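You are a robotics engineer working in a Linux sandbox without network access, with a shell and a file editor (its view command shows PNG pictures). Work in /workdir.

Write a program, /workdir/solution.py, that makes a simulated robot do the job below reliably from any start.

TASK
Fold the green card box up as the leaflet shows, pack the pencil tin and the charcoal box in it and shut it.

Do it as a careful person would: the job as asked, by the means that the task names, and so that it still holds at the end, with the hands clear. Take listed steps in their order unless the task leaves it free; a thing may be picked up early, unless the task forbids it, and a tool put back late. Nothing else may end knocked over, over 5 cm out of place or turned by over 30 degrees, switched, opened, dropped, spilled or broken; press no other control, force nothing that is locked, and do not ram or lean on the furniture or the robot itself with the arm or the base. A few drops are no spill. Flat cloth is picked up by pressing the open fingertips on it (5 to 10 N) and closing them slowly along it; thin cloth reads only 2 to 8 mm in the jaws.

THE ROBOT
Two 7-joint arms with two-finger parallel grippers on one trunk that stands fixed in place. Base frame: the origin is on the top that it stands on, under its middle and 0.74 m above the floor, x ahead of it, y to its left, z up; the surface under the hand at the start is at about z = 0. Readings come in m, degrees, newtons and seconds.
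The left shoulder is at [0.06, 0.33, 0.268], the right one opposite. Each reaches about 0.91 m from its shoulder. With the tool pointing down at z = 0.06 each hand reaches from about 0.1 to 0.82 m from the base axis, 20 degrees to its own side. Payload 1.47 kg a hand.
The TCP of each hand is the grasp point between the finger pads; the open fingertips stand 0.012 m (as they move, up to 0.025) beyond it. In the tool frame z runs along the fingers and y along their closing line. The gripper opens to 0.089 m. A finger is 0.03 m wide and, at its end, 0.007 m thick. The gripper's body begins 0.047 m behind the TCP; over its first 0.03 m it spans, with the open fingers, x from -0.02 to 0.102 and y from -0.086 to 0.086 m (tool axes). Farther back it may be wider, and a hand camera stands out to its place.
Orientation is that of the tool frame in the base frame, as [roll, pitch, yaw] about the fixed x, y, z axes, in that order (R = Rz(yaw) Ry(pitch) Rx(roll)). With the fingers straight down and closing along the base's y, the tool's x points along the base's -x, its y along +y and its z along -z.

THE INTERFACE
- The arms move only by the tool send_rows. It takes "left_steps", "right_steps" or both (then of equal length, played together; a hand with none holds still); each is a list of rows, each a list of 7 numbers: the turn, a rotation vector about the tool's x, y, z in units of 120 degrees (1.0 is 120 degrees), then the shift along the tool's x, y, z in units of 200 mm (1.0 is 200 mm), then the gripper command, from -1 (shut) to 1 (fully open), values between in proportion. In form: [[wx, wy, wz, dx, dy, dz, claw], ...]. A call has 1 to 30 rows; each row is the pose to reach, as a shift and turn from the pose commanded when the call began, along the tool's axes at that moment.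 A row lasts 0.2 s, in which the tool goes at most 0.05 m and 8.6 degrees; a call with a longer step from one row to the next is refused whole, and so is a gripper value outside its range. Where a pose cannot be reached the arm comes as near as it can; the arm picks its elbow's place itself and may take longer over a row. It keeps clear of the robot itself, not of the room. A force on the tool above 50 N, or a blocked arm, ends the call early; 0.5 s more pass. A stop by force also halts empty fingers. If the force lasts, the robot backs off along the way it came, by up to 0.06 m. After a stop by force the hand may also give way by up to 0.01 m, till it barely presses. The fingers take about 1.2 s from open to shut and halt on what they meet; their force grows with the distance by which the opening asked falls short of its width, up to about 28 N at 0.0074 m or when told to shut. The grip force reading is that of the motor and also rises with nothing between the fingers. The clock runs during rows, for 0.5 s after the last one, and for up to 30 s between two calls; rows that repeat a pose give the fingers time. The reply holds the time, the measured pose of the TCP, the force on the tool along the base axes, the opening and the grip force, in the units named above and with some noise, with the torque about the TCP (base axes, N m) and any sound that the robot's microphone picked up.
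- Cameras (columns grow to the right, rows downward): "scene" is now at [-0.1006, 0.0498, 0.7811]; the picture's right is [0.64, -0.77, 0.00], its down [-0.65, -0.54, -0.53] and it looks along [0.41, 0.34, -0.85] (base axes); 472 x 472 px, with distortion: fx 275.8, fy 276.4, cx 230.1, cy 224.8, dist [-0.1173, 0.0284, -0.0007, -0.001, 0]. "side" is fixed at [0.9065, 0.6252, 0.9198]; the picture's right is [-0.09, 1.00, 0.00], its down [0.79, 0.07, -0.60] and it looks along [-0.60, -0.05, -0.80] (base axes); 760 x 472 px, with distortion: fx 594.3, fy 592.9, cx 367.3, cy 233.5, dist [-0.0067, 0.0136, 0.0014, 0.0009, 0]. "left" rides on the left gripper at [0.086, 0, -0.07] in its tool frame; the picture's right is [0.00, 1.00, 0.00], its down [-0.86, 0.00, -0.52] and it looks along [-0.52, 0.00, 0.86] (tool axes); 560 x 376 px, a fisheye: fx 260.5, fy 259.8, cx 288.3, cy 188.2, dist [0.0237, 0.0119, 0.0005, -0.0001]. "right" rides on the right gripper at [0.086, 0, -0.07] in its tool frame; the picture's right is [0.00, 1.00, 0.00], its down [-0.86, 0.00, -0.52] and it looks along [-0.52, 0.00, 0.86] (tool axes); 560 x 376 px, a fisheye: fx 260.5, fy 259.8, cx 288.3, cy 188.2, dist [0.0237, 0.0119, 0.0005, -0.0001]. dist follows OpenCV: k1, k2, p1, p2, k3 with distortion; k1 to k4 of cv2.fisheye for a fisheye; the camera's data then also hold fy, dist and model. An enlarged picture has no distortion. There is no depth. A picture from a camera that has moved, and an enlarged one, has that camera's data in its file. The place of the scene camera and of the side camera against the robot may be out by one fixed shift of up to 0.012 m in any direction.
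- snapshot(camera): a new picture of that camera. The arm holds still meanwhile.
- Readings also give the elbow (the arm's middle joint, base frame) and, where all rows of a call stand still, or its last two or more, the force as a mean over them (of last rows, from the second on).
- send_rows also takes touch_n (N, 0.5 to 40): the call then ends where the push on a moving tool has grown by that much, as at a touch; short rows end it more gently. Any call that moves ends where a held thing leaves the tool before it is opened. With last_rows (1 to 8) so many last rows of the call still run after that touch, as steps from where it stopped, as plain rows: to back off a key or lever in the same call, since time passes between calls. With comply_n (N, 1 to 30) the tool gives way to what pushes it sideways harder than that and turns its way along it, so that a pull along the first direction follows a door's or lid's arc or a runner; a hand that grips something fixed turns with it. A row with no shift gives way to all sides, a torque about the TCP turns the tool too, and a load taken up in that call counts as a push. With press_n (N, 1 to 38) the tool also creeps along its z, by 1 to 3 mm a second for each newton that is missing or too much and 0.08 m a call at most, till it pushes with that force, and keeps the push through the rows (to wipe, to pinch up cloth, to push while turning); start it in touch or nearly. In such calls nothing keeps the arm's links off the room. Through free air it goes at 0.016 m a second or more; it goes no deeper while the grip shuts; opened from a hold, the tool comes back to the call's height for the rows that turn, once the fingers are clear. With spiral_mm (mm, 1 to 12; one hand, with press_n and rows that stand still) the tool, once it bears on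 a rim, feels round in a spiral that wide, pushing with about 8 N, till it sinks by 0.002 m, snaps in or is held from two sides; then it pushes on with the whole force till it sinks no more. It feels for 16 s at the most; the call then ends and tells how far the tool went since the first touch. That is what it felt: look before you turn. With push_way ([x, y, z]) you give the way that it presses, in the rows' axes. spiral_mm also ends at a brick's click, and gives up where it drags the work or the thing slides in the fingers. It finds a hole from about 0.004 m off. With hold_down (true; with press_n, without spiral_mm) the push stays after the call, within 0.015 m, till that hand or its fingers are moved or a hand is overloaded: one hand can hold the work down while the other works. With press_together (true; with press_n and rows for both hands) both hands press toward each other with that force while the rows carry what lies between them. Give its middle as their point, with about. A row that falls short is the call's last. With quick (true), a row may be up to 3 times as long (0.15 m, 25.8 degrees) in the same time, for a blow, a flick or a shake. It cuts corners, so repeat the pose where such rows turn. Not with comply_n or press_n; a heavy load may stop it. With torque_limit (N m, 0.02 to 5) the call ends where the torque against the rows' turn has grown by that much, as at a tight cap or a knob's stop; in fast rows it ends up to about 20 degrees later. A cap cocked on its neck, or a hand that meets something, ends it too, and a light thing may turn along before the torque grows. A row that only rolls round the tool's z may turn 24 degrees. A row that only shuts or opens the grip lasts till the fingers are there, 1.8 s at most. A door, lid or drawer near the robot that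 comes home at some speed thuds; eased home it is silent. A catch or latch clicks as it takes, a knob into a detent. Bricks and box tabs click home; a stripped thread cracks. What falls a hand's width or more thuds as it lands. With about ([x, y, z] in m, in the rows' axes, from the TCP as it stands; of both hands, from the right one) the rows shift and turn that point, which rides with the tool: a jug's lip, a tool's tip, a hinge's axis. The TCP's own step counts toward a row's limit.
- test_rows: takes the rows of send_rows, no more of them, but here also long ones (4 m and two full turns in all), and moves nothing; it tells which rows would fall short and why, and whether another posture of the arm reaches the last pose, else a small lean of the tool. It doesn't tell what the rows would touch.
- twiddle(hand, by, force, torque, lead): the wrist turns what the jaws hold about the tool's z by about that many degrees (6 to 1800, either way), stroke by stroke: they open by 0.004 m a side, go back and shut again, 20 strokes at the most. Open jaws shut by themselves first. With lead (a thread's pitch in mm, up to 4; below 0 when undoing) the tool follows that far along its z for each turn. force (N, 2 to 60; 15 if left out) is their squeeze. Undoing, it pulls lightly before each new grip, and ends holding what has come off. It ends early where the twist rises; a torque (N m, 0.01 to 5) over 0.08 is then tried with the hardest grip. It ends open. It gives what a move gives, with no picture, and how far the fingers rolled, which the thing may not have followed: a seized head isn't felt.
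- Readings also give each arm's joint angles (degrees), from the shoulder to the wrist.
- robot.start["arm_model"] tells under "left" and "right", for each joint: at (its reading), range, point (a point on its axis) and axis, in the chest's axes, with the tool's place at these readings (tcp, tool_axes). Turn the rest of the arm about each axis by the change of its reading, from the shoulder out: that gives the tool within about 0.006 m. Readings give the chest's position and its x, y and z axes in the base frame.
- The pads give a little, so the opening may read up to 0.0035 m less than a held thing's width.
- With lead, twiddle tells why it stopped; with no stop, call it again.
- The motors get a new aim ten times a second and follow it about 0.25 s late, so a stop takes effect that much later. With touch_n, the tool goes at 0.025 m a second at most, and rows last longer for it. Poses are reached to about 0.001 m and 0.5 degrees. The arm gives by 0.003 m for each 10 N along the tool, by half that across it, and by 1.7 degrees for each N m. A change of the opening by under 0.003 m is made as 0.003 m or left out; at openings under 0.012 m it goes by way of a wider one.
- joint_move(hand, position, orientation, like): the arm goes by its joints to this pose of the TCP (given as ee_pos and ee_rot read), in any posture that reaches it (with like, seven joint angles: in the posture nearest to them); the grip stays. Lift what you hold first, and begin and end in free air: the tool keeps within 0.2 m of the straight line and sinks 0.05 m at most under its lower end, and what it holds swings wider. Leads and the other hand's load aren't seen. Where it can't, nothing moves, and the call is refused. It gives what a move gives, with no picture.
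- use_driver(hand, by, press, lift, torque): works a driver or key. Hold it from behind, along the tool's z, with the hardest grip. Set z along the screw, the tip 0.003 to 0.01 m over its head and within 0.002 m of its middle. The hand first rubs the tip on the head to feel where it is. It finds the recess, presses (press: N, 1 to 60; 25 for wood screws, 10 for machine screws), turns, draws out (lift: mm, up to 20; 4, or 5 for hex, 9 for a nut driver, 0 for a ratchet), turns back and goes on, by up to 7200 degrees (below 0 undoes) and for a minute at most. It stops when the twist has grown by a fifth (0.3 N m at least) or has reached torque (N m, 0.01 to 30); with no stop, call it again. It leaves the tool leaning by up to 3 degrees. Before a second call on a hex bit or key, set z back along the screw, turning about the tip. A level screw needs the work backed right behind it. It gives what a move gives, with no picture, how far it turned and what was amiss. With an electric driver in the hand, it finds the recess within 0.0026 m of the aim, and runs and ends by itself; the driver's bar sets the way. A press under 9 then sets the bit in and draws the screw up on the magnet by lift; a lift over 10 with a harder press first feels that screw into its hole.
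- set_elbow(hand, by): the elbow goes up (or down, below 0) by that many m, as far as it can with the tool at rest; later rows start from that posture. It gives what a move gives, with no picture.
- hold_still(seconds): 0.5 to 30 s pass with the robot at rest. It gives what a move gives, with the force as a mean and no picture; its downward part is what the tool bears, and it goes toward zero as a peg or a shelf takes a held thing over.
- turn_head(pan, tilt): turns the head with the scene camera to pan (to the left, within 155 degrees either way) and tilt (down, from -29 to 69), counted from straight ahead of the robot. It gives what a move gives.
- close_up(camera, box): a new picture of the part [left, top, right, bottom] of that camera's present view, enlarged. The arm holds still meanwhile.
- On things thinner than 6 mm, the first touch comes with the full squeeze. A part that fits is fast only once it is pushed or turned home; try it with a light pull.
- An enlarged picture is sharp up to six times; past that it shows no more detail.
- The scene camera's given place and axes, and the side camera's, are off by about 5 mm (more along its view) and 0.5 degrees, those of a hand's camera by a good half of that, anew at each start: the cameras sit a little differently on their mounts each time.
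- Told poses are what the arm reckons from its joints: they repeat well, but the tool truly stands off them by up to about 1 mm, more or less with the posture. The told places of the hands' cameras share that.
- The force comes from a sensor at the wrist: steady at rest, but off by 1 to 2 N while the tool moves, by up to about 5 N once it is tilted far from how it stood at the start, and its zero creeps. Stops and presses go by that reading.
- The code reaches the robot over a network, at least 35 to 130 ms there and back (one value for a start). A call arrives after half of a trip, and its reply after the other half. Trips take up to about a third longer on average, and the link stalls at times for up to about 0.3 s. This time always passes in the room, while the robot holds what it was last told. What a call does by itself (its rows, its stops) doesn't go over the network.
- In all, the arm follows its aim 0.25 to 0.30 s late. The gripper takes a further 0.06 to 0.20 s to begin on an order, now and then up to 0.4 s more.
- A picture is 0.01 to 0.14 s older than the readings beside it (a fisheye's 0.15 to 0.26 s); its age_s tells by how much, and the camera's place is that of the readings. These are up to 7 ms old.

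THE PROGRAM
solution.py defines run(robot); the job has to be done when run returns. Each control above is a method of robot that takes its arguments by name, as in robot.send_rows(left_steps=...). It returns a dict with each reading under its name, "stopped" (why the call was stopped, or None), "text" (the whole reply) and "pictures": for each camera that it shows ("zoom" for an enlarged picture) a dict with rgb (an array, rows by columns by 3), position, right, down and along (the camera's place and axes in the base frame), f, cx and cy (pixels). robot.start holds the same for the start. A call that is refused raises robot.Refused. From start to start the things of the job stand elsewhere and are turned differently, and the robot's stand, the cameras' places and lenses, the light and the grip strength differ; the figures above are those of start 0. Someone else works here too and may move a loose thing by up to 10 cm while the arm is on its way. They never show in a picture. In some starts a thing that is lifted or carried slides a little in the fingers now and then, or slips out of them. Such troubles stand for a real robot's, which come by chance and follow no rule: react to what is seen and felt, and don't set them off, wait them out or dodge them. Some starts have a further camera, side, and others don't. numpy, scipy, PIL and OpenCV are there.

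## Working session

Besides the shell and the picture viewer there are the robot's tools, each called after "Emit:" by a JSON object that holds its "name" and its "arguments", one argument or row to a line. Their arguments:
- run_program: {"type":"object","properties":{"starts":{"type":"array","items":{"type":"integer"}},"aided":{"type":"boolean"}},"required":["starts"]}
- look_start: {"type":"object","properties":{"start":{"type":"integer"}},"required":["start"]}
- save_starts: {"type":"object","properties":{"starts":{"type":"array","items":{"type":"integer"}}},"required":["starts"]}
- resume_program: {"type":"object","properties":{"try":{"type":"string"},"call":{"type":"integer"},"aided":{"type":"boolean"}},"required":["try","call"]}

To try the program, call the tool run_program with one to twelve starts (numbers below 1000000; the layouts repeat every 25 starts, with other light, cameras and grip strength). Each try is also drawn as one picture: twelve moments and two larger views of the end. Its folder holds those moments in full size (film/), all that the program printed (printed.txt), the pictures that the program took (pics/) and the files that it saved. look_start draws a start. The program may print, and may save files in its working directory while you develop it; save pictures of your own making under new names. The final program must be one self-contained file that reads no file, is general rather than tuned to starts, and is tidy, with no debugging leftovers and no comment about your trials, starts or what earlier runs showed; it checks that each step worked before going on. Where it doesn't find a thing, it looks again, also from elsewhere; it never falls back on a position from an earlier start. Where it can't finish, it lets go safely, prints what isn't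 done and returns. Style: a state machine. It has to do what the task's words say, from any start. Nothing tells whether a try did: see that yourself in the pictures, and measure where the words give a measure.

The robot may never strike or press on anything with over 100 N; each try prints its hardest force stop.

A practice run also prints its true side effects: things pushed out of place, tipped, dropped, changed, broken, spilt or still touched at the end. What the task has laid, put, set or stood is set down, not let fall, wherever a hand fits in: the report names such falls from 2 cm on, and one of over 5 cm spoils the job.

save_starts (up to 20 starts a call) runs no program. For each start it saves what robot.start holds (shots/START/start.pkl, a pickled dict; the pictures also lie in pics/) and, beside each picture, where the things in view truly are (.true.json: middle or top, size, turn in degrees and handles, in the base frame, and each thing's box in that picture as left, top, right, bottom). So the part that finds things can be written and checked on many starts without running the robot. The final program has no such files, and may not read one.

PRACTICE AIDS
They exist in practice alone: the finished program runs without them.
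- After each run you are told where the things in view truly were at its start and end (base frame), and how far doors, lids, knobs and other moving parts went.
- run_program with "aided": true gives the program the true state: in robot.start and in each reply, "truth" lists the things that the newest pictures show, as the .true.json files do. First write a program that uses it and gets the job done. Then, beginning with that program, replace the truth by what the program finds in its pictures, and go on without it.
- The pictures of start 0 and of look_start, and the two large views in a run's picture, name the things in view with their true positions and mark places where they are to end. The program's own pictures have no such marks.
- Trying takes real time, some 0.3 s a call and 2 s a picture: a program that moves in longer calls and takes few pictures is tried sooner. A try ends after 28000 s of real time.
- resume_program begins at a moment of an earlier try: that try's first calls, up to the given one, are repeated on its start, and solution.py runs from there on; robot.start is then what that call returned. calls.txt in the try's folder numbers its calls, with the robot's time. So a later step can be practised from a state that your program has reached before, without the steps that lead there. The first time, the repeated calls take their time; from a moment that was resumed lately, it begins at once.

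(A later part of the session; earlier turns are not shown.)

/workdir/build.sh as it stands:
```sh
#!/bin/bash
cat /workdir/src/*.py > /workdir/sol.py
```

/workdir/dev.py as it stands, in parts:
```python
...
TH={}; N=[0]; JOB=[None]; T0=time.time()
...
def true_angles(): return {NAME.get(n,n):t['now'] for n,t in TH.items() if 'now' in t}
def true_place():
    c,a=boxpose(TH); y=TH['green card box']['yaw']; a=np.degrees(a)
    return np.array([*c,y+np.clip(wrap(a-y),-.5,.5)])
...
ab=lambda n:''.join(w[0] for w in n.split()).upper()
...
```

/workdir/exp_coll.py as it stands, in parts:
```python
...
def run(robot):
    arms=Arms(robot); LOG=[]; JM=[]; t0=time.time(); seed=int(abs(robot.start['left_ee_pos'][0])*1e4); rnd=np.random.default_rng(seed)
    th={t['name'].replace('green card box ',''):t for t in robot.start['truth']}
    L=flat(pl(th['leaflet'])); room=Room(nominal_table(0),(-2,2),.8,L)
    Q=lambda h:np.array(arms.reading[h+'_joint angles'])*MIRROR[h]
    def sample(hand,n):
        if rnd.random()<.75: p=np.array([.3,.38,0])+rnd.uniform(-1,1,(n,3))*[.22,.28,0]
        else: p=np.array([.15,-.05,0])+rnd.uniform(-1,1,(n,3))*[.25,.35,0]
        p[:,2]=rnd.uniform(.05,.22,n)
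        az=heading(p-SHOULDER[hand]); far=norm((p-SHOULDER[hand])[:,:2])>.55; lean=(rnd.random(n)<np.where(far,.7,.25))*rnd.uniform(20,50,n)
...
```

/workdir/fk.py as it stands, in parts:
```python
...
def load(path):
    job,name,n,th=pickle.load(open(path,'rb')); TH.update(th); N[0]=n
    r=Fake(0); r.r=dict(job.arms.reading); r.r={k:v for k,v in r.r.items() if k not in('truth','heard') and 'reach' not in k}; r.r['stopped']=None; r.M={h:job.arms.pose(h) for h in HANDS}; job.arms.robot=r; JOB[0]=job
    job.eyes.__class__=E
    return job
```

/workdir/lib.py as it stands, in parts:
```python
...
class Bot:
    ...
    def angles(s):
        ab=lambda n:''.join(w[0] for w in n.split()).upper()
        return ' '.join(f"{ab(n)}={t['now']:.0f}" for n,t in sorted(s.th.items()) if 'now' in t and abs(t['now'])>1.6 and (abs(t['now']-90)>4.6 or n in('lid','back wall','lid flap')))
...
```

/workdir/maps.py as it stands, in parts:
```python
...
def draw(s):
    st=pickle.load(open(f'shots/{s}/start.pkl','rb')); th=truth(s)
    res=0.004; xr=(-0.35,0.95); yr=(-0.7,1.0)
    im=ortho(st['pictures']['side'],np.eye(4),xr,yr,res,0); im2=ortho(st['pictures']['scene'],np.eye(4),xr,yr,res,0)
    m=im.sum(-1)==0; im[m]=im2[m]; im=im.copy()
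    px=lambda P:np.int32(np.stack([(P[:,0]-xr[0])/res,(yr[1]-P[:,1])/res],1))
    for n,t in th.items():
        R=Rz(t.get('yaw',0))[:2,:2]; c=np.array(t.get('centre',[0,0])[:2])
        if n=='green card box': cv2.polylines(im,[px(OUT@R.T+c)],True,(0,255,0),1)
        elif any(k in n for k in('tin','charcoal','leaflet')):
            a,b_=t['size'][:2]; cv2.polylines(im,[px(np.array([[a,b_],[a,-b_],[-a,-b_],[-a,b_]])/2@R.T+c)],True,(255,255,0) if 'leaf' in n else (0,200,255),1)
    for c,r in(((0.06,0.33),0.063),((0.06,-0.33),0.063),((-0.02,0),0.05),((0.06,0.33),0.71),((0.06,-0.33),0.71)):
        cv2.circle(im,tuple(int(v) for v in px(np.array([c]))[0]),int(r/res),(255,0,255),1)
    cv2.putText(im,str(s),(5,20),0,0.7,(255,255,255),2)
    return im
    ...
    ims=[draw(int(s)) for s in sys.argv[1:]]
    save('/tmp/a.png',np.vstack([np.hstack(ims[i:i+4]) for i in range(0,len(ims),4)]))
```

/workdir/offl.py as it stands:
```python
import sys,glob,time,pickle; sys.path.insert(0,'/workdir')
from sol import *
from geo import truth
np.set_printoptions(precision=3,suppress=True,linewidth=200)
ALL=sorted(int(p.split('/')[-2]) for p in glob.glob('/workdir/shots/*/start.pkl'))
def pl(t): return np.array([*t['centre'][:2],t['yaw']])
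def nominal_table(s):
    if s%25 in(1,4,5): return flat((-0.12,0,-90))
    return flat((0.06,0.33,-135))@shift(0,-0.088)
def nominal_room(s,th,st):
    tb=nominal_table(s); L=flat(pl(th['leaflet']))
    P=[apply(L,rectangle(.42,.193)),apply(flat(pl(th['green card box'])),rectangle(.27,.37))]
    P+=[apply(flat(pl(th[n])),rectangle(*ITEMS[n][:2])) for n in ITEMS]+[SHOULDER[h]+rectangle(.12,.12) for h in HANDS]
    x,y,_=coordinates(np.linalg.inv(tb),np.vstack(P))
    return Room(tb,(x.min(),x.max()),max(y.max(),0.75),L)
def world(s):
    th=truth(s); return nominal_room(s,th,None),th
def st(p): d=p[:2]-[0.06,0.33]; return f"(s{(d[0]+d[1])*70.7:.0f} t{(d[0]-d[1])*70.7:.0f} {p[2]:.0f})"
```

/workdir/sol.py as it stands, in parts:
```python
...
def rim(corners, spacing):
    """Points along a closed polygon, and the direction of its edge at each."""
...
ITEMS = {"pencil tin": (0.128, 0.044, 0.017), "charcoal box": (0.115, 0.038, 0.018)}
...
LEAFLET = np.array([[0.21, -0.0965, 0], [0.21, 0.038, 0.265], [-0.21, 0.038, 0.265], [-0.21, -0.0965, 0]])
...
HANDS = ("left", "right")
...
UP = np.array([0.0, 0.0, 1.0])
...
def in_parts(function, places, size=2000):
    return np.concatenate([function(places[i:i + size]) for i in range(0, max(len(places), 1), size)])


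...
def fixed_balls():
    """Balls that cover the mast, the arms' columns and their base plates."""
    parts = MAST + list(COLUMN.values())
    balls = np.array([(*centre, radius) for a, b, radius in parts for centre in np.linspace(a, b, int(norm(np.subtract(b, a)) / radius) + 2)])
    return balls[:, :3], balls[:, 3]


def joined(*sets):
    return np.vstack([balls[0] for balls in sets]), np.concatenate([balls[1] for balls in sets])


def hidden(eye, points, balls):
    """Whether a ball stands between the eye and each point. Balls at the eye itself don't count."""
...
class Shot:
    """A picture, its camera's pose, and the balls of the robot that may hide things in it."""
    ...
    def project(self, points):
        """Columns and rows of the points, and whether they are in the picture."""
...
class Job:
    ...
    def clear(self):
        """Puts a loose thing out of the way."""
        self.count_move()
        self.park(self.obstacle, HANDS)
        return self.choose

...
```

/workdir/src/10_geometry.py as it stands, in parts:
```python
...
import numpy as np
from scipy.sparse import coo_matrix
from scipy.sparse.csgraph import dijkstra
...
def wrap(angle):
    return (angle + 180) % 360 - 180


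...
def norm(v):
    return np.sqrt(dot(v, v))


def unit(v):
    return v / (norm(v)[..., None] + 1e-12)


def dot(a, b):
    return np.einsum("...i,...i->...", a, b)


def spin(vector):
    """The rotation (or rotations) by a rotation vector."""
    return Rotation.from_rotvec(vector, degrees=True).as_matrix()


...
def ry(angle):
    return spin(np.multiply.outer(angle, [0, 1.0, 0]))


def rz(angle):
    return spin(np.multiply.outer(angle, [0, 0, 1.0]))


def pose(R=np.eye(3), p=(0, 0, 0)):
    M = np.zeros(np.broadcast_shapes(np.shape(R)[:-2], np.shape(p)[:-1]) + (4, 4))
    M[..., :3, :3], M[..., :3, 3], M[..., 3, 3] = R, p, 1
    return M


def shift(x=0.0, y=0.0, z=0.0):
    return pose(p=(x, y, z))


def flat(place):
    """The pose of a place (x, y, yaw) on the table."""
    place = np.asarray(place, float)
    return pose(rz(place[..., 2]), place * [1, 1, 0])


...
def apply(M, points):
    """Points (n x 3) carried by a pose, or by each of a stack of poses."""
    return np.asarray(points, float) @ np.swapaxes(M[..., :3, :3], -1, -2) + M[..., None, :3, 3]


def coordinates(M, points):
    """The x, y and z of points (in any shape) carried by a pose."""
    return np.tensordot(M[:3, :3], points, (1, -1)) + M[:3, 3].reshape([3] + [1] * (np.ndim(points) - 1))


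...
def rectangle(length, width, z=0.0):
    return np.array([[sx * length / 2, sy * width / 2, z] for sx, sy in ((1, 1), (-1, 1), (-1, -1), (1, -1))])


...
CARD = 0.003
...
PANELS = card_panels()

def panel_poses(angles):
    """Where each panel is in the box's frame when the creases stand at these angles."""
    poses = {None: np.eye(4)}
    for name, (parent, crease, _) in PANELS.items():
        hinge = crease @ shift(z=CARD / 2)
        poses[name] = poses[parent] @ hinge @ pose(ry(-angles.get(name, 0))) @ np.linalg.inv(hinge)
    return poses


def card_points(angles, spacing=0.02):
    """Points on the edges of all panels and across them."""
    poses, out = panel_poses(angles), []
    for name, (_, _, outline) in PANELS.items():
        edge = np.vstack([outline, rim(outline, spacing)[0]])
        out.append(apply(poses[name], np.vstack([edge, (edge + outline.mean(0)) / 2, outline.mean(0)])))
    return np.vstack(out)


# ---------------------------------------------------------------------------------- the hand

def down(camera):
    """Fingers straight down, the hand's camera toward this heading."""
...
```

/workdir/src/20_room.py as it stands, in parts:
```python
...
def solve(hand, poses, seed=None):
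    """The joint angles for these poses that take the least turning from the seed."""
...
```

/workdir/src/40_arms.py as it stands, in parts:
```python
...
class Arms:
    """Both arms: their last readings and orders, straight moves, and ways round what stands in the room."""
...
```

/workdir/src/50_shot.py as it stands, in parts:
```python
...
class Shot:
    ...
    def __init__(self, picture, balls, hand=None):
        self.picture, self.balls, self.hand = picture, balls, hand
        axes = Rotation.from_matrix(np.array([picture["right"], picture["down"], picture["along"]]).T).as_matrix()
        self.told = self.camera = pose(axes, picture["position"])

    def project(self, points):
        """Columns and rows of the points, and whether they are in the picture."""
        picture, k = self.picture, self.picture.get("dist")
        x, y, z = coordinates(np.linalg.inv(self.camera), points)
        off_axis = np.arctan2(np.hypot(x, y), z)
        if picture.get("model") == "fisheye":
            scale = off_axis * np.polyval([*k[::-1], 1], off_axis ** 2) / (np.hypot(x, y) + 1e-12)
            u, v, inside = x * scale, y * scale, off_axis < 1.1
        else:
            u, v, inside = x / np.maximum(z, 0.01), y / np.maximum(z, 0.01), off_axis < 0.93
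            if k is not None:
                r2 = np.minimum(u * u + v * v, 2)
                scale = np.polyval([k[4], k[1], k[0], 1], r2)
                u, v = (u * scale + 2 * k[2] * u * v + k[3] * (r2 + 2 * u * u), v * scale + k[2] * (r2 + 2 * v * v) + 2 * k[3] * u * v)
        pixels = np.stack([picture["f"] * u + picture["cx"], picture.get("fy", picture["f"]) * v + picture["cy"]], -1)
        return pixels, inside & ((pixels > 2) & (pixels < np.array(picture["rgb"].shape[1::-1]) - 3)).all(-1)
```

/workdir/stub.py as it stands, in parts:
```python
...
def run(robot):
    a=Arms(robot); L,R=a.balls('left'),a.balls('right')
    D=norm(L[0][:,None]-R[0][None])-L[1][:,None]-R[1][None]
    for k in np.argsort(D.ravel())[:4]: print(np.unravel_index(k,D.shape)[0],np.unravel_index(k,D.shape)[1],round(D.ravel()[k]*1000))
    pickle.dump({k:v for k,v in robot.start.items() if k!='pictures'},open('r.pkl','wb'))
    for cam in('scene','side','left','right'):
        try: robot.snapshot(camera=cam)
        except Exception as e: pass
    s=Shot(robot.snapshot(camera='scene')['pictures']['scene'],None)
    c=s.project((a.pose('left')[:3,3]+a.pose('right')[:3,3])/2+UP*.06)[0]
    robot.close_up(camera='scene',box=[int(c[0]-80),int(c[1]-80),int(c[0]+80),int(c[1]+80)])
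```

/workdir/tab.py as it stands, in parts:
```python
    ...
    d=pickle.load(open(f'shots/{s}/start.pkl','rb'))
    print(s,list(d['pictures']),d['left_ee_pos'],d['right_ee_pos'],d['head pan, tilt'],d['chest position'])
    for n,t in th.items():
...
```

```bash
cd /workdir && cat mont.py && python - <<'EOF'
import pickle,numpy as np,cv2
S=[0,1,2,28,4,5,6,7,8,9,10,11]
ims=[]
for s in S:
    st=pickle.load(open(f'shots/{s}/start.pkl','rb')); im=st['pictures']['scene']['rgb'][...,::-1].copy()
    print(s,im.shape,st['head pan, tilt'],list(st['pictures']),st['left_ee_pos'],st['right_ee_pos'])
    im=cv2.resize(im,(int(im.shape[1]*380/im.shape[0]),380)); c=np.zeros((380,480,3),np.uint8); w=min(480,im.shape[1]); o=(im.shape[1]-w)//2; c[:,:w]=im[:,o:o+w]
    cv2.putText(c,str(s),(5,25),0,0.9,(0,255,255),2); ims.append(c)
cv2.imwrite('/tmp/a.png',np.vstack([np.hstack(ims[i:i+4]) for i in range(0,12,4)]))
EOF
```

```text
import sys
from PIL import Image, ImageDraw
def mont(files,out,cols,w=None,labels=None):
    ims=[Image.open(f).convert('RGB') if isinstance(f,str) else f for f in files]
    if w: ims=[im.resize((w,int(im.height*w/im.width)),Image.LANCZOS) for im in ims]
    W=max(i.width for i in ims);H=max(i.height for i in ims)
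    rows=(len(ims)+cols-1)//cols
    M=Image.new('RGB',(W*cols,H*rows))
    d=ImageDraw.Draw(M)
    for k,im in enumerate(ims):
        M.paste(im,((k%cols)*W,(k//cols)*H))
        l=labels[k] if labels else (files[k][-28:] if isinstance(files[k],str) else '')
        d.text(((k%cols)*W+3,(k//cols)*H+3),l,fill=(255,255,0))
    M.save(out)
if __name__=='__main__':
    mont(sys.argv[4:],sys.argv[1],int(sys.argv[2]),int(sys.argv[3]) or None)
0 (472, 472, 3) [39.9, 57.7] ['scene', 'right', 'left', 'side'] [0.362, 0.4954, 0.3226] [0.5208, 0.014, 0.239]
1 (472, 472, 3) [-29.7, 71.7] ['scene', 'right', 'left', 'side'] [0.3882, -0.0521, 0.2881] [0.0686, -0.7307, 0.2867]
2 (472, 472, 3) [35.7, 55.3] ['scene', 'right', 'left', 'side'] [0.4324, 0.473, 0.254] [0.3889, 0.0483, 0.316]
28 (472, 472, 3) [30.6, 61.9] ['scene', 'right', 'left', 'side'] [0.0687, 0.7298, 0.3077] [0.3842, 0.0753, 0.3384]
4 (472, 472, 3) [-34.9, 68.4] ['scene', 'right', 'left', 'side'] [0.4538, -0.0888, 0.2927] [0.4447, -0.4611, 0.2717]
5 (472, 472, 3) [65.3, 67.8] ['scene', 'right', 'left', 'side'] [0.0685, 0.7305, 0.3011] [0.4629, 0.0014, 0.2667]
6 (472, 472, 3) [32.7, 60.6] ['scene', 'right', 'left', 'side'] [0.0685, 0.7303, 0.2483] [0.4586, 0.0629, 0.2606]
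7 (472, 472, 3) [30.5, 62.3] ['scene', 'right', 'left', 'side'] [0.3644, 0.526, 0.3332] [0.4628, 0.0097, 0.3133]
8 (472, 472, 3) [47.0, 60.1] ['scene', 'right', 'left', 'side'] [0.0688, 0.7304, 0.3435] [0.4623, 0.0183, 0.3312]
9 (472, 472, 3) [41.3, 59.6] ['scene', 'right', 'left', 'side'] [0.4216, 0.475, 0.2658] [0.3842, 0.077, 0.304]
10 (472, 472, 3) [53.8, 51.4] ['scene', 'right', 'left', 'side'] [0.3516, 0.5357, 0.3428] [0.462, 0.0287, 0.2613]
11 (472, 472, 3) [18.6, 53.7] ['scene', 'right', 'left', 'side'] [0.0683, 0.7306, 0.3279] [0.4624, 0.0074, 0.3253]
```

View /tmp/a.png

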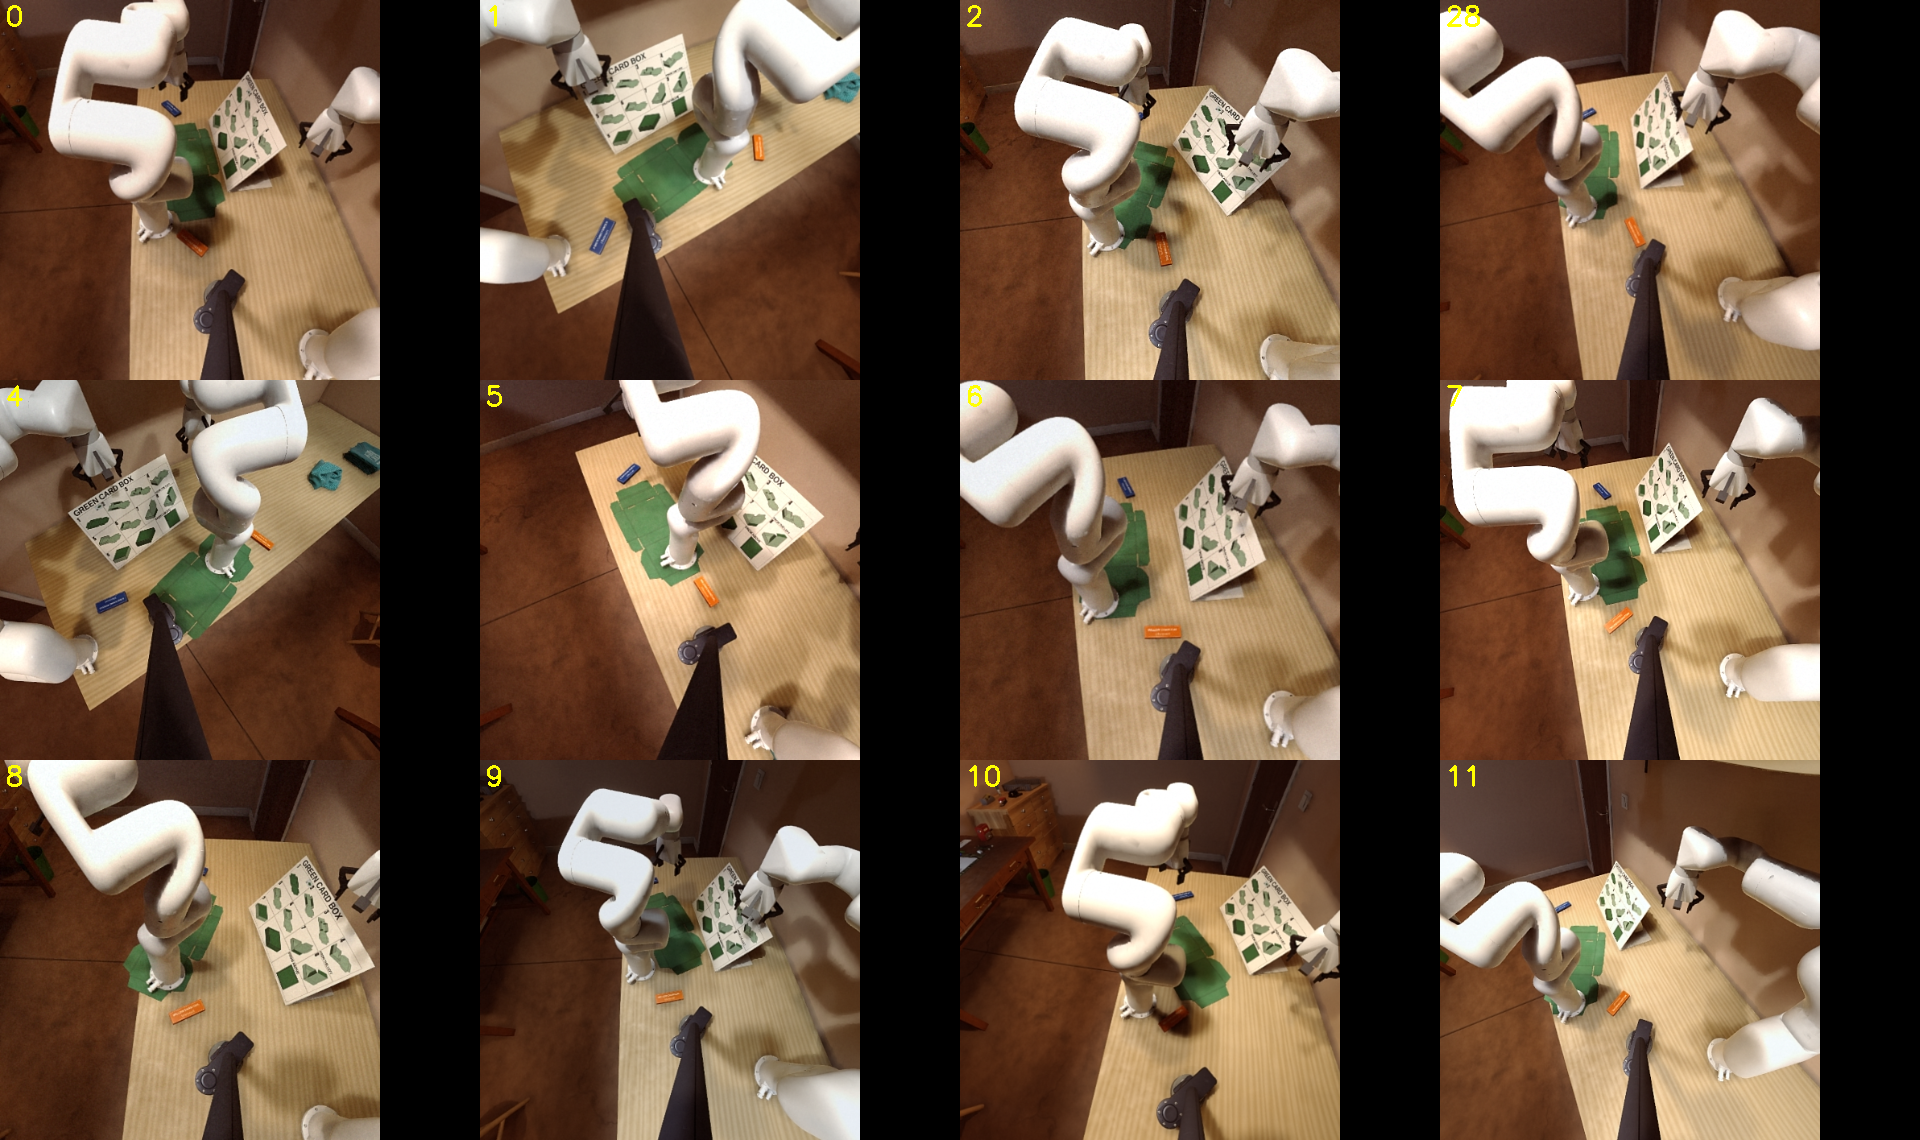

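```bash
cd /workdir && export OMP_NUM_THREADS=1 OPENBLAS_NUM_THREADS=1 && ./build.sh && cat > v_col.py <<'EOF'
from offl import *
from scipy.ndimage import map_coordinates
def start_shots(s,cams=('scene','left','right')):
    st=pickle.load(open(f'/workdir/shots/{s}/start.pkl','rb'))
    class R: start=st
    a=Arms(R); balls=joined(fixed_balls(),*map(a.balls,HANDS))
    return [Shot(st['pictures'][c],balls,c if c in HANDS else None) for c in cams]
if __name__=='__main__':
  acc={}
  for s in ALL:
    room,th=world(s)
    sets={'card':apply(flat(pl(th['green card box'])),[(x,y,.003) for x in np.linspace(-.06,.06,5) for y in np.linspace(-.15,.27,12)])}
    for n in ITEMS: sets[n]=apply(flat(pl(th[n])),rim(rectangle(ITEMS[n][0]-.014,ITEMS[n][1]-.014,.017),.01)[0])
    mid=LEAFLET.mean(0); sets['paper']=apply(room.leaflet,rim(mid+(LEAFLET-mid)*.93,.03)[0])
    g=apply(np.linalg.inv(room.table),[(x,y,0) for x in np.linspace(*room.ends,20) for y in np.linspace(.03,.3,6)]); sets['table']=g
    sets['floor']=apply(np.linalg.inv(room.table),[(x,-.1,0) for x in np.linspace(*room.ends,20)])
    sets['wall']=apply(np.linalg.inv(room.table),[(x,.85,0) for x in np.linspace(*room.ends,20)])
    for sh in start_shots(s):
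        r,g,b=np.moveaxis(cv2.GaussianBlur(sh.picture['rgb'].astype(np.float32),(0,0),.7)+8,-1,0)
        for n,P in sets.items():
            px,ok=sh.project(P); ok&=~hidden(sh.camera[:3,3],P,sh.balls)
            if ok.sum()>5: acc.setdefault((n,bool(sh.hand)),[]).append([np.median(map_coordinates(im,px[ok].T[::-1],order=1)) for im in(np.log(r/g),np.log(b/g),g)])
  for k in sorted(acc):
    v=np.array(acc[k]); print(k,len(v),*[np.round(np.percentile(v[:,i],[0,10,50,90,100]),2) for i in range(3)])
EOF
python v_col.py; python - <<'EOF'
import pickle,glob,cv2,numpy as np
fs=sorted(glob.glob('/workdir/runs/068_start0/shot_*.pkl')); print(len(fs), len(glob.glob('/workdir/runs/06*/shot_*.pkl')))
ims=[]
for f in fs[1::3][:12]:
    d=pickle.load(open(f,'rb')); im=d['picture']['rgb'][...,::-1].copy(); im=cv2.resize(im,(480,322)); cv2.putText(im,f[-7:-4]+d['kind'],(5,20),0,.6,(0,255,255),2); ims.append(im)
while len(ims)%4: ims.append(ims[0]*0)
cv2.imwrite('/tmp/a.png',np.vstack([np.hstack(ims[i:i+4]) for i in range(0,len(ims),4)]))
EOF
```

```text
('card', False) 22 [-0.39 -0.34 -0.3  -0.22 -0.21] [-0.68 -0.56 -0.48 -0.43 -0.39] [ 58.99  66.35  95.5  129.71 162.13]
('card', True) 43 [-0.44 -0.36 -0.3  -0.22 -0.18] [-0.66 -0.56 -0.46 -0.38 -0.32] [ 68.34  91.55 125.72 180.18 211.77]
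('charcoal box', False) 24 [0.45 0.48 0.53 0.75 1.  ] [-1.06 -0.93 -0.79 -0.66 -0.61] [ 24.33  58.35 118.17 142.98 161.88]
('charcoal box', True) 4 [0.21 0.29 0.63 1.   1.1 ] [-1.17 -1.17 -1.11 -0.66 -0.5 ] [ 29.86  46.69 122.75 196.39 212.17]
('floor', False) 24 [0.42 0.46 0.58 0.63 0.65] [-0.6  -0.59 -0.54 -0.41 -0.32] [42.87 45.05 55.89 68.01 85.46]
('floor', True) 12 [0.26 0.43 0.54 0.61 0.63] [-0.64 -0.6  -0.52 -0.44 -0.22] [ 39.88  42.08  55.82  64.77 114.16]
('paper', False) 24 [0.02 0.04 0.08 0.11 0.13] [-0.21 -0.17 -0.13 -0.1  -0.09] [140.85 153.06 199.4  231.53 251.78]
('paper', True) 48 [-0.04  0.01  0.07  0.15  0.36] [-0.48 -0.2  -0.14 -0.02 -0.  ] [ 63.26 152.37 202.88 246.55 262.46]
('pencil tin', False) 18 [-0.08 -0.07  0.06  0.22  0.23] [-0.3  -0.03  0.21  0.38  0.46] [ 44.29  53.69  79.71  95.82 122.84]
('pencil tin', True) 39 [-0.31 -0.21 -0.06  0.03  0.23] [-0.15  0.14  0.27  0.47  0.56] [ 56.04  67.9   99.16 159.28 205.44]
('table', False) 24 [0.11 0.12 0.17 0.19 0.2 ] [-0.42 -0.38 -0.32 -0.25 -0.24] [123.48 135.77 156.56 168.54 191.63]
('table', True) 43 [-0.34 -0.27 -0.03  0.13  0.22] [-0.55 -0.48 -0.39 -0.29 -0.23] [ 80.47  98.81 150.02 205.98 252.63]
('wall', False) 24 [0.08 0.15 0.22 0.27 0.28] [-0.31 -0.3  -0.25 -0.16 -0.11] [ 94.01 105.43 117.11 150.96 162.15]
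('wall', True) 48 [-0.13 -0.    0.13  0.25  0.32] [-0.33 -0.28 -0.23 -0.07 -0.  ] [ 89.51 115.15 159.68 254.89 261.76]
43 284
```

View /tmp/a.png

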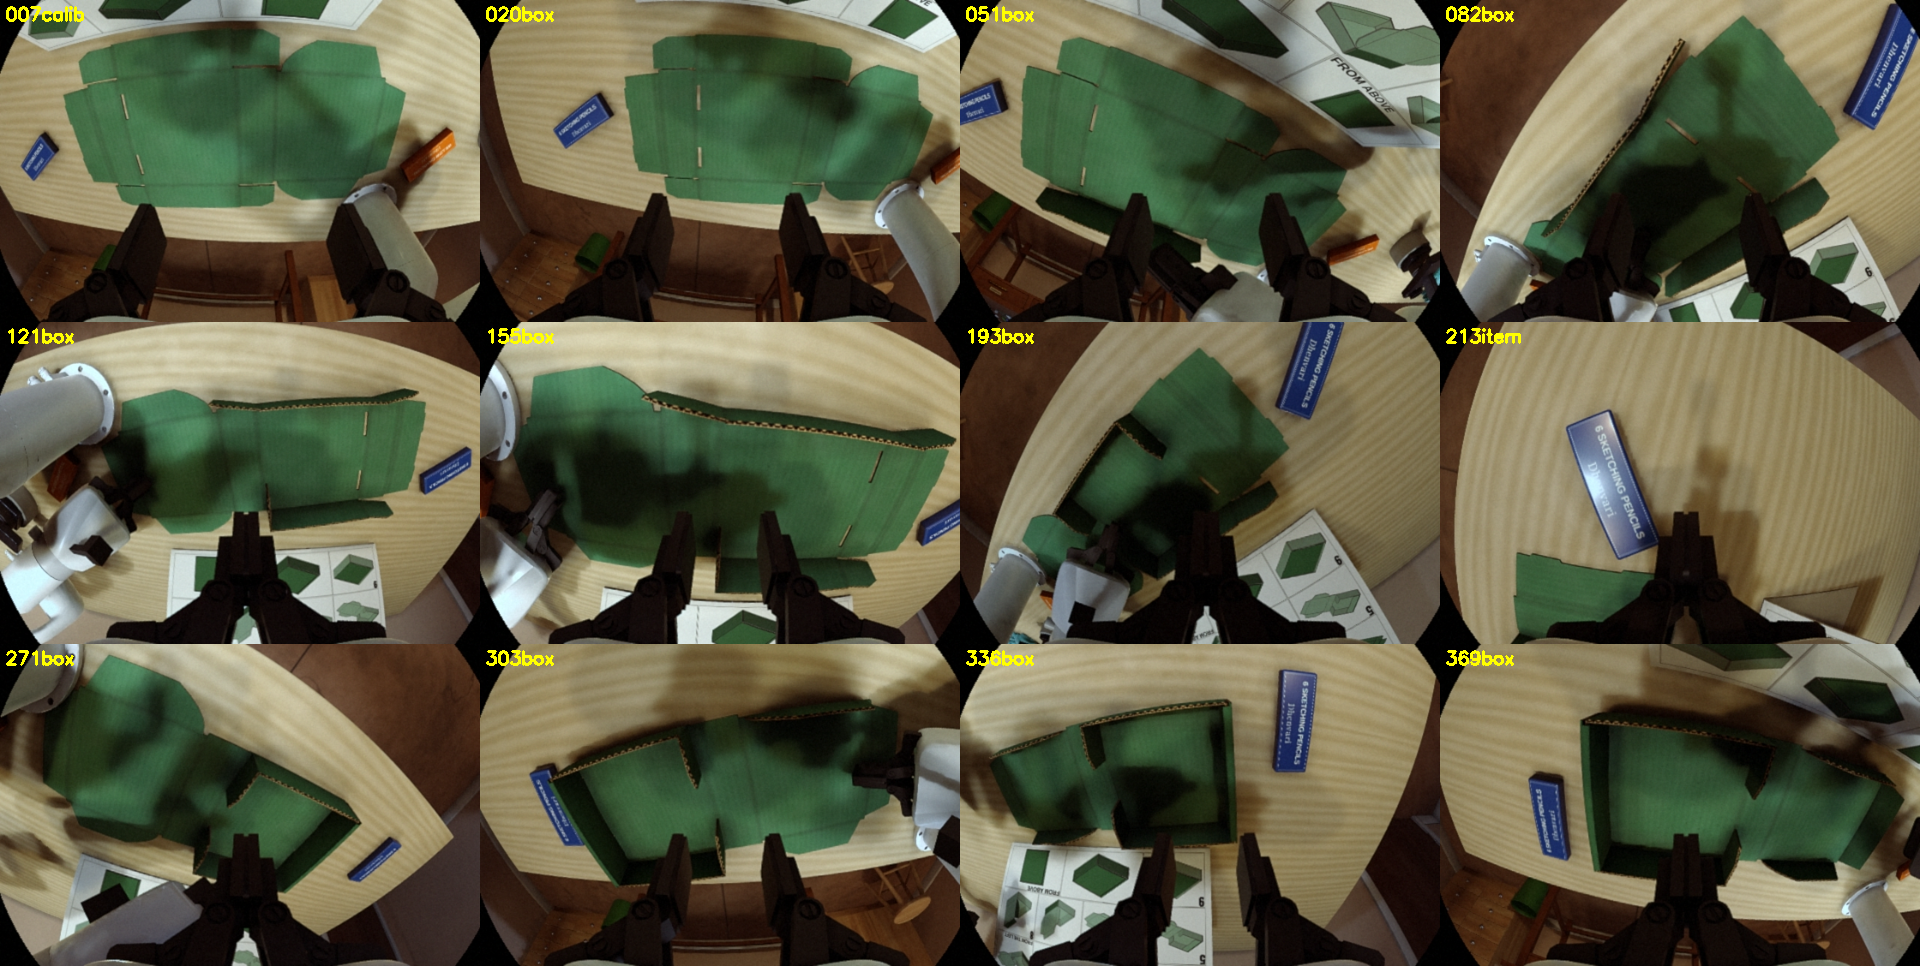

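```bash
cd /workdir && python - <<'EOF'
p='src/10_geometry.py'; s=open(p).read()
a=s.index('def panel_poses(angles):'); b=s.index('# ---------------------------------------------------------------------------------- the hand')
s=s[:a]+'''def panel_poses(angles):
    """Where each panel is in the box's frame when the creases stand at these angles."""
    hinges = np.array([crease for _, crease, _ in PANELS.values()]) @ shift(z=CARD / 2)
    turns = hinges @ pose(ry([-angles.get(name, 0) for name in PANELS])) @ np.linalg.inv(hinges)
    poses = {None: np.eye(4)}
    for (name, (parent, _, _)), turn in zip(PANELS.items(), turns):
        poses[name] = poses[parent] @ turn
    return np.array([poses[name] for name in PANELS])


def card_points(angles, spacing=0.02, names=PANELS, inset=0.0):
    """Points on the edges of these panels and across them."""
    out = []
    for M, (name, (_, _, outline)) in zip(panel_poses(angles), PANELS.items()):
        edge, middle = np.vstack([outline, rim(outline, spacing)[0]]), outline.mean(0)
        if name in names:
            out.append(apply(M, np.vstack([edge + inset * unit(middle - edge), (edge + middle) / 2, middle])))
    return np.vstack(out)


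'''+s[b:]
s=s.replace("from scipy.sparse import coo_matrix","from scipy.ndimage import map_coordinates\nfrom scipy.sparse import coo_matrix")
open(p,'w').write(s)

p='src/50_shot.py'; s=open(p).read()
s=s.replace('''        self.told = self.camera = pose(axes, picture["position"])

    def project(self, points):
        """Columns and rows of the points, and whether they are in the picture."""
        picture, k = self.picture, self.picture.get("dist")
        x, y, z = coordinates(np.linalg.inv(self.camera), points)
''','''        self.told = self.camera = pose(axes, picture["position"])
        self.colours = np.moveaxis(cv2.GaussianBlur(picture["rgb"].astype(np.float32), (0, 0), 0.7) + 6, -1, 0)

    def sample(self, pixels):
        """Red, green and blue at the pixels."""
        return np.array([map_coordinates(plane, np.moveaxis(pixels, -1, 0)[::-1], order=1, mode="nearest") for plane in self.colours])

    def evidence(self, looks_like, points):
        """From -1 to 1, how much each point looks like the thing; 0 where it can't be seen."""
        pixels, seen = self.project(points)
        seen[seen] = ~hidden(self.camera[:3, 3], points[seen], self.balls)
        red, green, blue = self.sample(pixels[seen])
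        values = np.zeros(seen.shape)
        values[seen] = np.clip(looks_like(np.log(red / green), np.log(blue / green), green), -1, 1) * np.clip((red + green - 30) / 30, 0, 1)
        return values

    def project(self, points, camera=None):
        """Columns and rows of the points, and whether they are in the picture."""
        picture, k = self.picture, self.picture.get("dist")
        x, y, z = coordinates(np.linalg.inv(self.camera if camera is None else camera), points)
''')
s=s.rstrip()+'''


# How much a colour looks like each thing's: above 0 it does. red and blue are logarithms of the ratios to green.
LOOKS = {
    "card": lambda red, blue, green: np.minimum((-0.04 - red) / 0.1, (-0.1 - blue) / 0.1),
    "pencil tin": lambda red, blue, green: np.minimum((blue + 0.05) / 0.15, (red + 0.55) / 0.1),
    "charcoal box": lambda red, blue, green: np.minimum((red - 0.3) / 0.1, (-0.55 - blue - 0.2 * red) / 0.1),
    "leaflet": lambda red, blue, green: np.minimum((0.17 - red + 0.5 * (blue + 0.2)) / 0.06, (green - 70) / 30),
    "table": lambda red, blue, green: (0.36 - red) / 0.1,
}


def grid(place, reach, step):
    """Places round this one; reach and step are each a length and an angle."""
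    counts = np.round(np.divide(reach, step)).astype(int)[[0, 0, 1]]
    return place + (np.argwhere(np.ones(2 * counts + 1)) - counts) * np.array(step)[[0, 0, 1]]


def locate(shots, thing, points, places, step, weights=1.0, count=1):
    """The places, refined from the best of these, at which a thing's points look most like it; and their scores."""
    def scores(part):
        return sum((shot.evidence(LOOKS[thing], apply(flat(part), points)) * weights).mean(-1) for shot in shots)

    found, rough = [], in_parts(scores, places, 300)
    for _ in range(count):
        best = places[np.argmax(rough)]
        rough[(norm((places - best) * [1, 1, 0]) < 3 * step[0]) & (abs(wrap(places[:, 2] - best[2])) < 3 * step[1])] = -np.inf
        for scale in (0.5, 0.25, 0.12):
            around = grid(best, np.multiply(step, 2 * scale), np.multiply(step, scale))
            fine = scores(around)
            best = around[fine >= fine.max() - 1e-6].mean(0)
        found.append((best, fine.max()))
    return sorted(found, key=lambda entry: -entry[1])

'''
open(p,'w').write(s)

open('src/52_fit.py','w').write('''
# ---------------------------------------------------------------------------------- the card's edges in pictures

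# A state lists the box's place, the angles of its creases, and each hand camera's turn and shift on its mount.
PLACE, ANGLES = slice(0, 3), slice(3, 3 + len(PANELS))
MOUNT = {hand: slice(ANGLES.stop + 6 * k, ANGLES.stop + 6 * k + 6) for k, hand in enumerate(HANDS)}
CREASE = {name: ANGLES.start + k for k, name in enumerate(PANELS)}
SPREADS = np.r_[0.005, 0.005, 1.5, 1e-3, [2.0] * (len(PANELS) - 1), [0.35, 0.35, 0.35, 0.003, 0.003, 0.006] * 2]


class Outline:
    """The borders of both faces of all panels as the blank lies flat, and a chart of it in millimetres."""

    def __init__(self):
        self.chart, parts = np.zeros((540, 300), np.uint8), []
        for k, (_, _, outline) in enumerate(PANELS.values()):
            cv2.fillPoly(self.chart, [np.round(16 * (1000 * outline[:, :2] + (150, 200))).astype(np.int32)], k + 1, shift=4)
            points, along = rim(outline, 0.007)
            outward = np.cross(along, UP) * np.sign(np.cross(outline, np.roll(outline, -1, 0))[:, 2].sum())
            parts += [(np.full(len(points), k), points + z * UP, along, outward) for z in (0, CARD)]
        self.panel, self.points, self.along, self.outward = map(np.concatenate, zip(*parts))
        self.cut = self.panel_at(self.points + 0.0014 * self.outward) < 0

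    def panel_at(self, points):
        column, row = np.moveaxis(np.round(1000 * points[..., :2] + (150, 200)).clip(0, (299, 539)).astype(int), -1, 0)
        return self.chart[row, column].astype(int) - 1

    def hits(self, poses, eye, points):
        """For each panel and each point, at what part of the way from the eye to the point the ray meets that panel."""
        inverse = np.linalg.inv(poses)
        start, end = apply(inverse, eye[None]), apply(inverse, points)
        part = (CARD / 2 - start[..., 2]) / (end[..., 2] - start[..., 2] + 1e-12)
        met = self.panel_at(start + part[..., None] * (end - start)) == np.arange(len(poses))[:, None]
        return np.where(met & (part > 0), part, np.inf)

    def placed(self, state, rows=slice(None)):
        """The panels' poses and these border points in the base frame."""
        poses = flat(state[PLACE]) @ panel_poses(dict(zip(PANELS, state[ANGLES])))
        return poses, apply(poses[self.panel[rows]], self.points[rows, None])[:, 0]

    def in_view(self, state, eye, balls, rows):
        """Those of these border points where green should end as seen from the eye, and a step across the edge at each."""
        poses, points = self.placed(state, rows)
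        R, ray, distance = poses[self.panel[rows], :3, :3], unit(points - eye), norm(points - eye)
        along, outward = ((R @ ways[rows, :, None])[..., 0] for ways in (self.along, self.outward))
        through, across = R[..., 2] * (CARD - 2 * self.points[rows, 2:]), unit(np.cross(ray, along))
        brown = self.cut[rows] & (dot(outward, ray) < 0)
        step = across * (np.sign(dot(across, np.where(brown[:, None], through, outward))) * distance * 0.011)[:, None]
        keep = (brown | (dot(through, ray) > 0)) & (abs(dot(ray, along)) < 0.95) & ~hidden(eye, points, balls)
        wide = brown & (abs(dot(through, across)) > 0.006 * distance)
        before, at, beyond = (self.hits(poses, eye, points + k * step) for k in (-1, 0, 1))
        at[self.panel[rows], np.arange(len(rows))] = np.inf
        keep &= np.isfinite(before).any(0) & (wide | ~np.isfinite(beyond).any(0)) & (at.min(0) > 1 - 0.004 / distance)
        return rows[keep], points[keep], along[keep], step[keep]


OUTLINE = Outline()


def camera_of(shot, state):
    if not shot.hand:
        return shot.told
    return shot.told @ pose(spin(state[MOUNT[shot.hand]][:3]), state[MOUNT[shot.hand]][3:])


def match(shot, state, reach, rows=np.arange(len(OUTLINE.panel))):
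    """The border points that the picture should show, the way across each edge, and how many pixels off it is found."""
    shot.camera = camera_of(shot, state)
    rows, points, along, step = OUTLINE.in_view(state, shot.camera[:3, 3], shot.balls, rows)
    pixels, inside = shot.project(points)
    tangent = unit(shot.project(points + 0.001 * along)[0] - pixels)
    normal = tangent[:, ::-1] * [1, -1]
    normal *= np.sign(dot(normal, shot.project(points + step)[0] - pixels))[:, None]
    offsets = np.arange(-reach - 2, reach + 2.1, 0.5)
    red, green, _ = shot.sample(pixels[:, None, None] + offsets[:, None, None] * normal[:, None, None]
                                + np.array([-1.5, 0, 1.5])[:, None] * tangent[:, None, None]).mean(-1)
    redness, excess = np.log(red / green), red - green
    valid = (redness[:, :-8] < -0.07) & (redness[:, 7:-1] - redness[:, :-8] > 0.12) & ((redness[:, 7:-1] > 0) | (red[:, 7:-1] > red[:, :-8] + 3))
    rise = (excess[:, 6:-2] - excess[:, 2:-6]) / (green[:, 4:-4] + 20)
    peak = np.argmax(valid * rise / (1 + (offsets[4:-4] / reach) ** 2), 1)
    near = abs(np.arange(rise.shape[1]) - peak[:, None]) <= 3
    slope = near * np.maximum(excess[:, 5:-3] - excess[:, 3:-5], 0) ** 2 + 1e-9
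    off = np.where(valid.any(1), (slope * offsets[4:-4]).sum(1) / slope.sum(1), np.inf)
    keep = inside & (np.isfinite(off) | (green.mean(1) > 24))
    return rows[keep], normal[keep], off[keep]


class Fit:
    """The state that best suits the pictures and a prior, its covariance, and which expected edges were found."""

    def __init__(self, shots, state, covariance, reaches=(14, 9, 6, 4, 3, 3)):
        prior, information = state, np.linalg.inv(covariance)
        for reach in reaches:
            matches = [match(shot, state, reach) for shot in shots]

            def positions(x):
                return np.concatenate([dot(shot.project(OUTLINE.placed(x, rows)[1], camera_of(shot, x))[0], normal)
                                       for shot, (rows, normal, _) in zip(shots, matches)])

            here = positions(state)
            J = np.array([(positions(state + change) - here) / change.sum() for change in np.diag(SPREADS / 50)]).T
            off = np.concatenate([found for _, _, found in matches])
            trust = np.concatenate([np.full(len(rows), 3 / max(1, len(rows) / 30)) for rows, _, _ in matches]) * np.isfinite(off)
            off, change = np.nan_to_num(off, posinf=99), 0 * state
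            for scale in (1, 0.5, 0.3):
                weights = trust / (1 + ((off - J @ change) / (scale * reach)) ** 2) ** 2
                total = information + J.T * weights @ J
                change = np.linalg.solve(total, J.T * weights @ off + information @ (prior - state))
            state = state + change
        self.state, self.covariance = state, np.linalg.inv(total)
        self.panel = OUTLINE.panel[np.concatenate([rows for rows, _, _ in matches])]
        self.found = abs(off - J @ change) < 1.6
        self.score = self.found.sum() - 0.7 * (~self.found).sum()
        self.spreads = np.sqrt(np.diag(self.covariance))

    def sure(self):
        return self.found.sum() > 30 and self.found.mean() > 0.62

    def count(self, name):
        """How many points of a panel's border were found, and how many were missed."""
        mine = self.panel == CREASE[name] - ANGLES.start
        return (mine & self.found).sum(), (mine & ~self.found).sum()


def family(name):
    """A panel and all that hang on it."""
    return [name] + [member for child, (parent, _, _) in PANELS.items() if parent == name for member in family(child)]


def swing(shots, state, name):
    """The state with that crease at the angle where the pictures show most of its panels' edges."""
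    rows = np.nonzero(np.isin(OUTLINE.panel + ANGLES.start, [CREASE[member] for member in family(name)]))[0]
    states = np.tile(state, (45, 1))
    states[1:, CREASE[name]] = np.linspace(-10, 119, 44)

    def score(x):
        off = np.concatenate([match(shot, x, 4, rows)[2] for shot in shots])
        return (1.5 / (1 + (off / 2.5) ** 2) - 0.5).sum()

    scores = np.array([score(x) for x in states])
    return states[np.argmax(scores) if scores.max() > max(scores[0] + 2, 2.5) else 0]

''')
EOF
cat > v_trk.py <<'EOF'
"""offline: run the filter over the saved shots of an aided run"""
import sys,glob,pickle,time; sys.path.insert(0,'/workdir')
import dev; from dev import *
def load(f):
    d=pickle.load(open(f,'rb')); TH.clear(); TH.update(d['truth']); d['shot']=Shot(d['picture'],d['balls'],d['hand']); d['tp']=true_place(); d['ta']=true_angles(); return d
def draw(sh,x,k=2):
    im=cv2.resize((255*(sh.picture['rgb'][...,::-1]/255.)**.7).astype(np.uint8),None,fx=k,fy=k,interpolation=cv2.INTER_CUBIC)
    rows,n,off=match(sh,x,3); px=sh.project(OUTLINE.placed(x,rows)[1])[0]
    for p,nn,o in zip(px,n,off):
        c=(0,255,255) if abs(o)<1.6 else (255,0,255); q=(p+.5)*k-.5
        cv2.line(im,tuple(np.round(q).astype(int).tolist()),tuple(np.round(q+nn*5).astype(int).tolist()),c,1)
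    return im
if __name__=='__main__':
    run=sys.argv[1]; D=[load(f)|{'f':f[-7:-4]} for f in sorted(glob.glob(f'/workdir/runs/{run}/shot_*.pkl'))]
    cal=[d for d in D if d['kind']=='calib']; x=np.zeros(len(SPREADS)); rng=np.random.default_rng(0)
    x[PLACE]=cal[0]['tp']+rng.normal(size=3)*[.004,.004,1]; t=time.time()
    F=Fit([d['shot'] for d in cal],x,np.diag(SPREADS**2)); x,P=F.state,F.covariance
    print('cal',st(x[PLACE]-cal[0]['tp']),F.found.sum(),round(F.found.mean(),2),x[MOUNT[cal[0]['hand']]]*[1,1,1,1e3,1e3,1e3],F.spreads[:3]*[1e3,1e3,1],round(time.time()-t,1))
    for d in D:
        if d['kind']!='box': continue
        x=x.copy(); x[PLACE]=d['tp']+rng.normal(size=3)*[.003,.003,1]; x[ANGLES]=[d['ta'].get(n,0)+rng.normal()*2*(d['ta'].get(n,0)>20) for n in PANELS]
        Q=np.diag(SPREADS**2); Q[ANGLES.stop:,ANGLES.stop:]=P[ANGLES.stop:,ANGLES.stop:]
        F=Fit([d['shot']],x,Q); x,P=F.state,F.covariance; e=(x[PLACE]-d['tp'])*[1e3,1e3,1]; e[:2]=(rz(-d['tp'][2])@[e[0],e[1],0])[:2]
        ea={ab(n):round(x[CREASE[n]]-d['ta'].get(n,0)) for n in PANELS if abs(x[CREASE[n]]-d['ta'].get(n,0))>2.5}
        print(d['f'],d['hand'][0],np.round(e,1),np.round(F.spreads[:3]*[1e3,1e3,1],1),F.found.sum(),round(F.found.mean(),2),ea)
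        if d['f'] in sys.argv[2:]: cv2.imwrite(f"/tmp/d{d['f']}.png",draw(d['shot'],x))
    for h in HANDS: print(h,x[MOUNT[h]]*[1,1,1,1e3,1e3,1e3])
EOF
export OMP_NUM_THREADS=1 OPENBLAS_NUM_THREADS=1; ./build.sh; python v_trk.py 068_start0 020 121 271 336
```

```text
cal (0,-0,0.1) 611 0.85 [-0.327  0.383  0.106 -0.796 -1.653  4.148] [0.276 0.372 0.248] 0.2
020 l [-0.2  0.7  0.1] [0.5 0.5 0.3] 223 0.93 {}
029 l [-0.3 -0.1  0.1] [0.4 0.4 0.2] 182 0.92 {}
046 l [-1.4  0.1  0.3] [0.4 0.4 0.2] 191 0.89 {}
051 l [-0.6  0.6  0.2] [0.5 0.5 0.3] 227 0.93 {}
059 l [-0.3  1.3  0.1] [0.6 0.6 0.3] 295 0.93 {}
065 l [-0.2 -0.4  0.2] [0.6 0.6 0.3] 256 0.86 {}
082 l [-0.2 -0.8  0.2] [0.5 0.3 0.2] 192 0.76 {}
092 l [-0.1  0.9  0.2] [0.6 0.7 0.3] 298 0.95 {}
111 l [0.1 0.7 0.1] [0.4 0.7 0.2] 222 0.87 {}
121 l [ 0.3  0.7 -0.5] [0.7 0.7 0.2] 318 0.9 {}
134 l [ 0.   1.8 -0.4] [0.5 0.5 0.2] 296 0.93 {}
147 l [-0.9  1.   0.3] [0.6 0.5 0.2] 290 0.92 {}
155 l [-1.3 -1.  -0.3] [0.6 0.6 0.2] 250 0.84 {}
167 l [-0.2  1.1  0.1] [0.6 0.5 0.2] 225 0.71 {}
180 l [ 1.1  0.7 -0. ] [0.6 0.5 0.2] 266 0.91 {}
193 l [-1.3  1.1 -0.3] [0.4 0.4 0.2] 172 0.83 {}
203 l [0.3 1.5 0.2] [0.4 0.4 0.2] 253 0.88 {'RBE': -6}
210 l [-0.8  0.7 -0. ] [0.4 0.4 0.2] 197 0.77 {}
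235 l [-0.7  0.9 -0. ] [0.4 0.5 0.2] 253 0.85 {}
263 l [-0.4  1.2  0.1] [0.6 0.5 0.2] 222 0.78 {'WT': -3, 'IW': 4, 'LFE': -3, 'LBE': 3}
271 l [-0.1  0.9  0.1] [0.5 0.5 0.2] 288 0.85 {'FW': -3}
281 l [-0.5  1.   0.1] [0.6 0.6 0.2] 207 0.73 {'LFE': 3}
287 l [-0.7  0.6  0.2] [0.5 0.5 0.2] 228 0.73 {'WT': -3, 'LS': -6}
303 l [-1.  -0.1  0.3] [0.5 0.6 0.2] 280 0.73 {}
317 l [ 0.3  1.2 -0.1] [0.6 0.5 0.2] 245 0.7 {}
325 l [ 0.8 -0.5 -0.1] [0.6 0.7 0.2] 245 0.85 {'RS': 3}
336 l [-0.4 -0.9  0.4] [0.6 0.7 0.2] 264 0.75 {'LW': 3}
343 r [1.4 1.2 0.2] [3.  3.2 0.4] 266 0.69 {'FW': -3, 'IW': -4, 'RFE': 3, 'RW': -3}
364 r [-1.2  1.7  0. ] [2.5 2.7 0.4] 212 0.65 {'FW': -3, 'RS': 4, 'RFE': -3}
369 l [-0.1  0.6  0.4] [0.6 0.6 0.2] 245 0.67 {'RFE': -3}
381 l [-2.   1.7 -0.4] [0.6 0.6 0.2] 194 0.6 {'RFE': -3}
400 l [-1.6  0.8 -0.5] [0.6 0.6 0.3] 224 0.67 {'WT': 3, 'LS': 3}
452 l [ 0.5 -0.2  0.3] [0.6 0.7 0.3] 273 0.7 {'F': -3, 'RFE': -3}
left [-0.381  0.33  -0.002 -0.467 -2.327  4.846]
right [ 0.006  0.135  0.358  2.014 -3.638  1.947]
```

```bash
cd /workdir && export OMP_NUM_THREADS=1 OPENBLAS_NUM_THREADS=1; python v_trk.py 068_start0 303 369 400 452 >/dev/null; python - <<'EOF'
import cv2,numpy as np
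ims=[cv2.imread(f'/tmp/d{n}.png')[40:640,80:1040] for n in ('303','369','400','452')]
cv2.imwrite('/tmp/a.png',np.vstack([np.hstack(ims[:2]),np.hstack(ims[2:])]))
EOF
```

```text
(no output)
```

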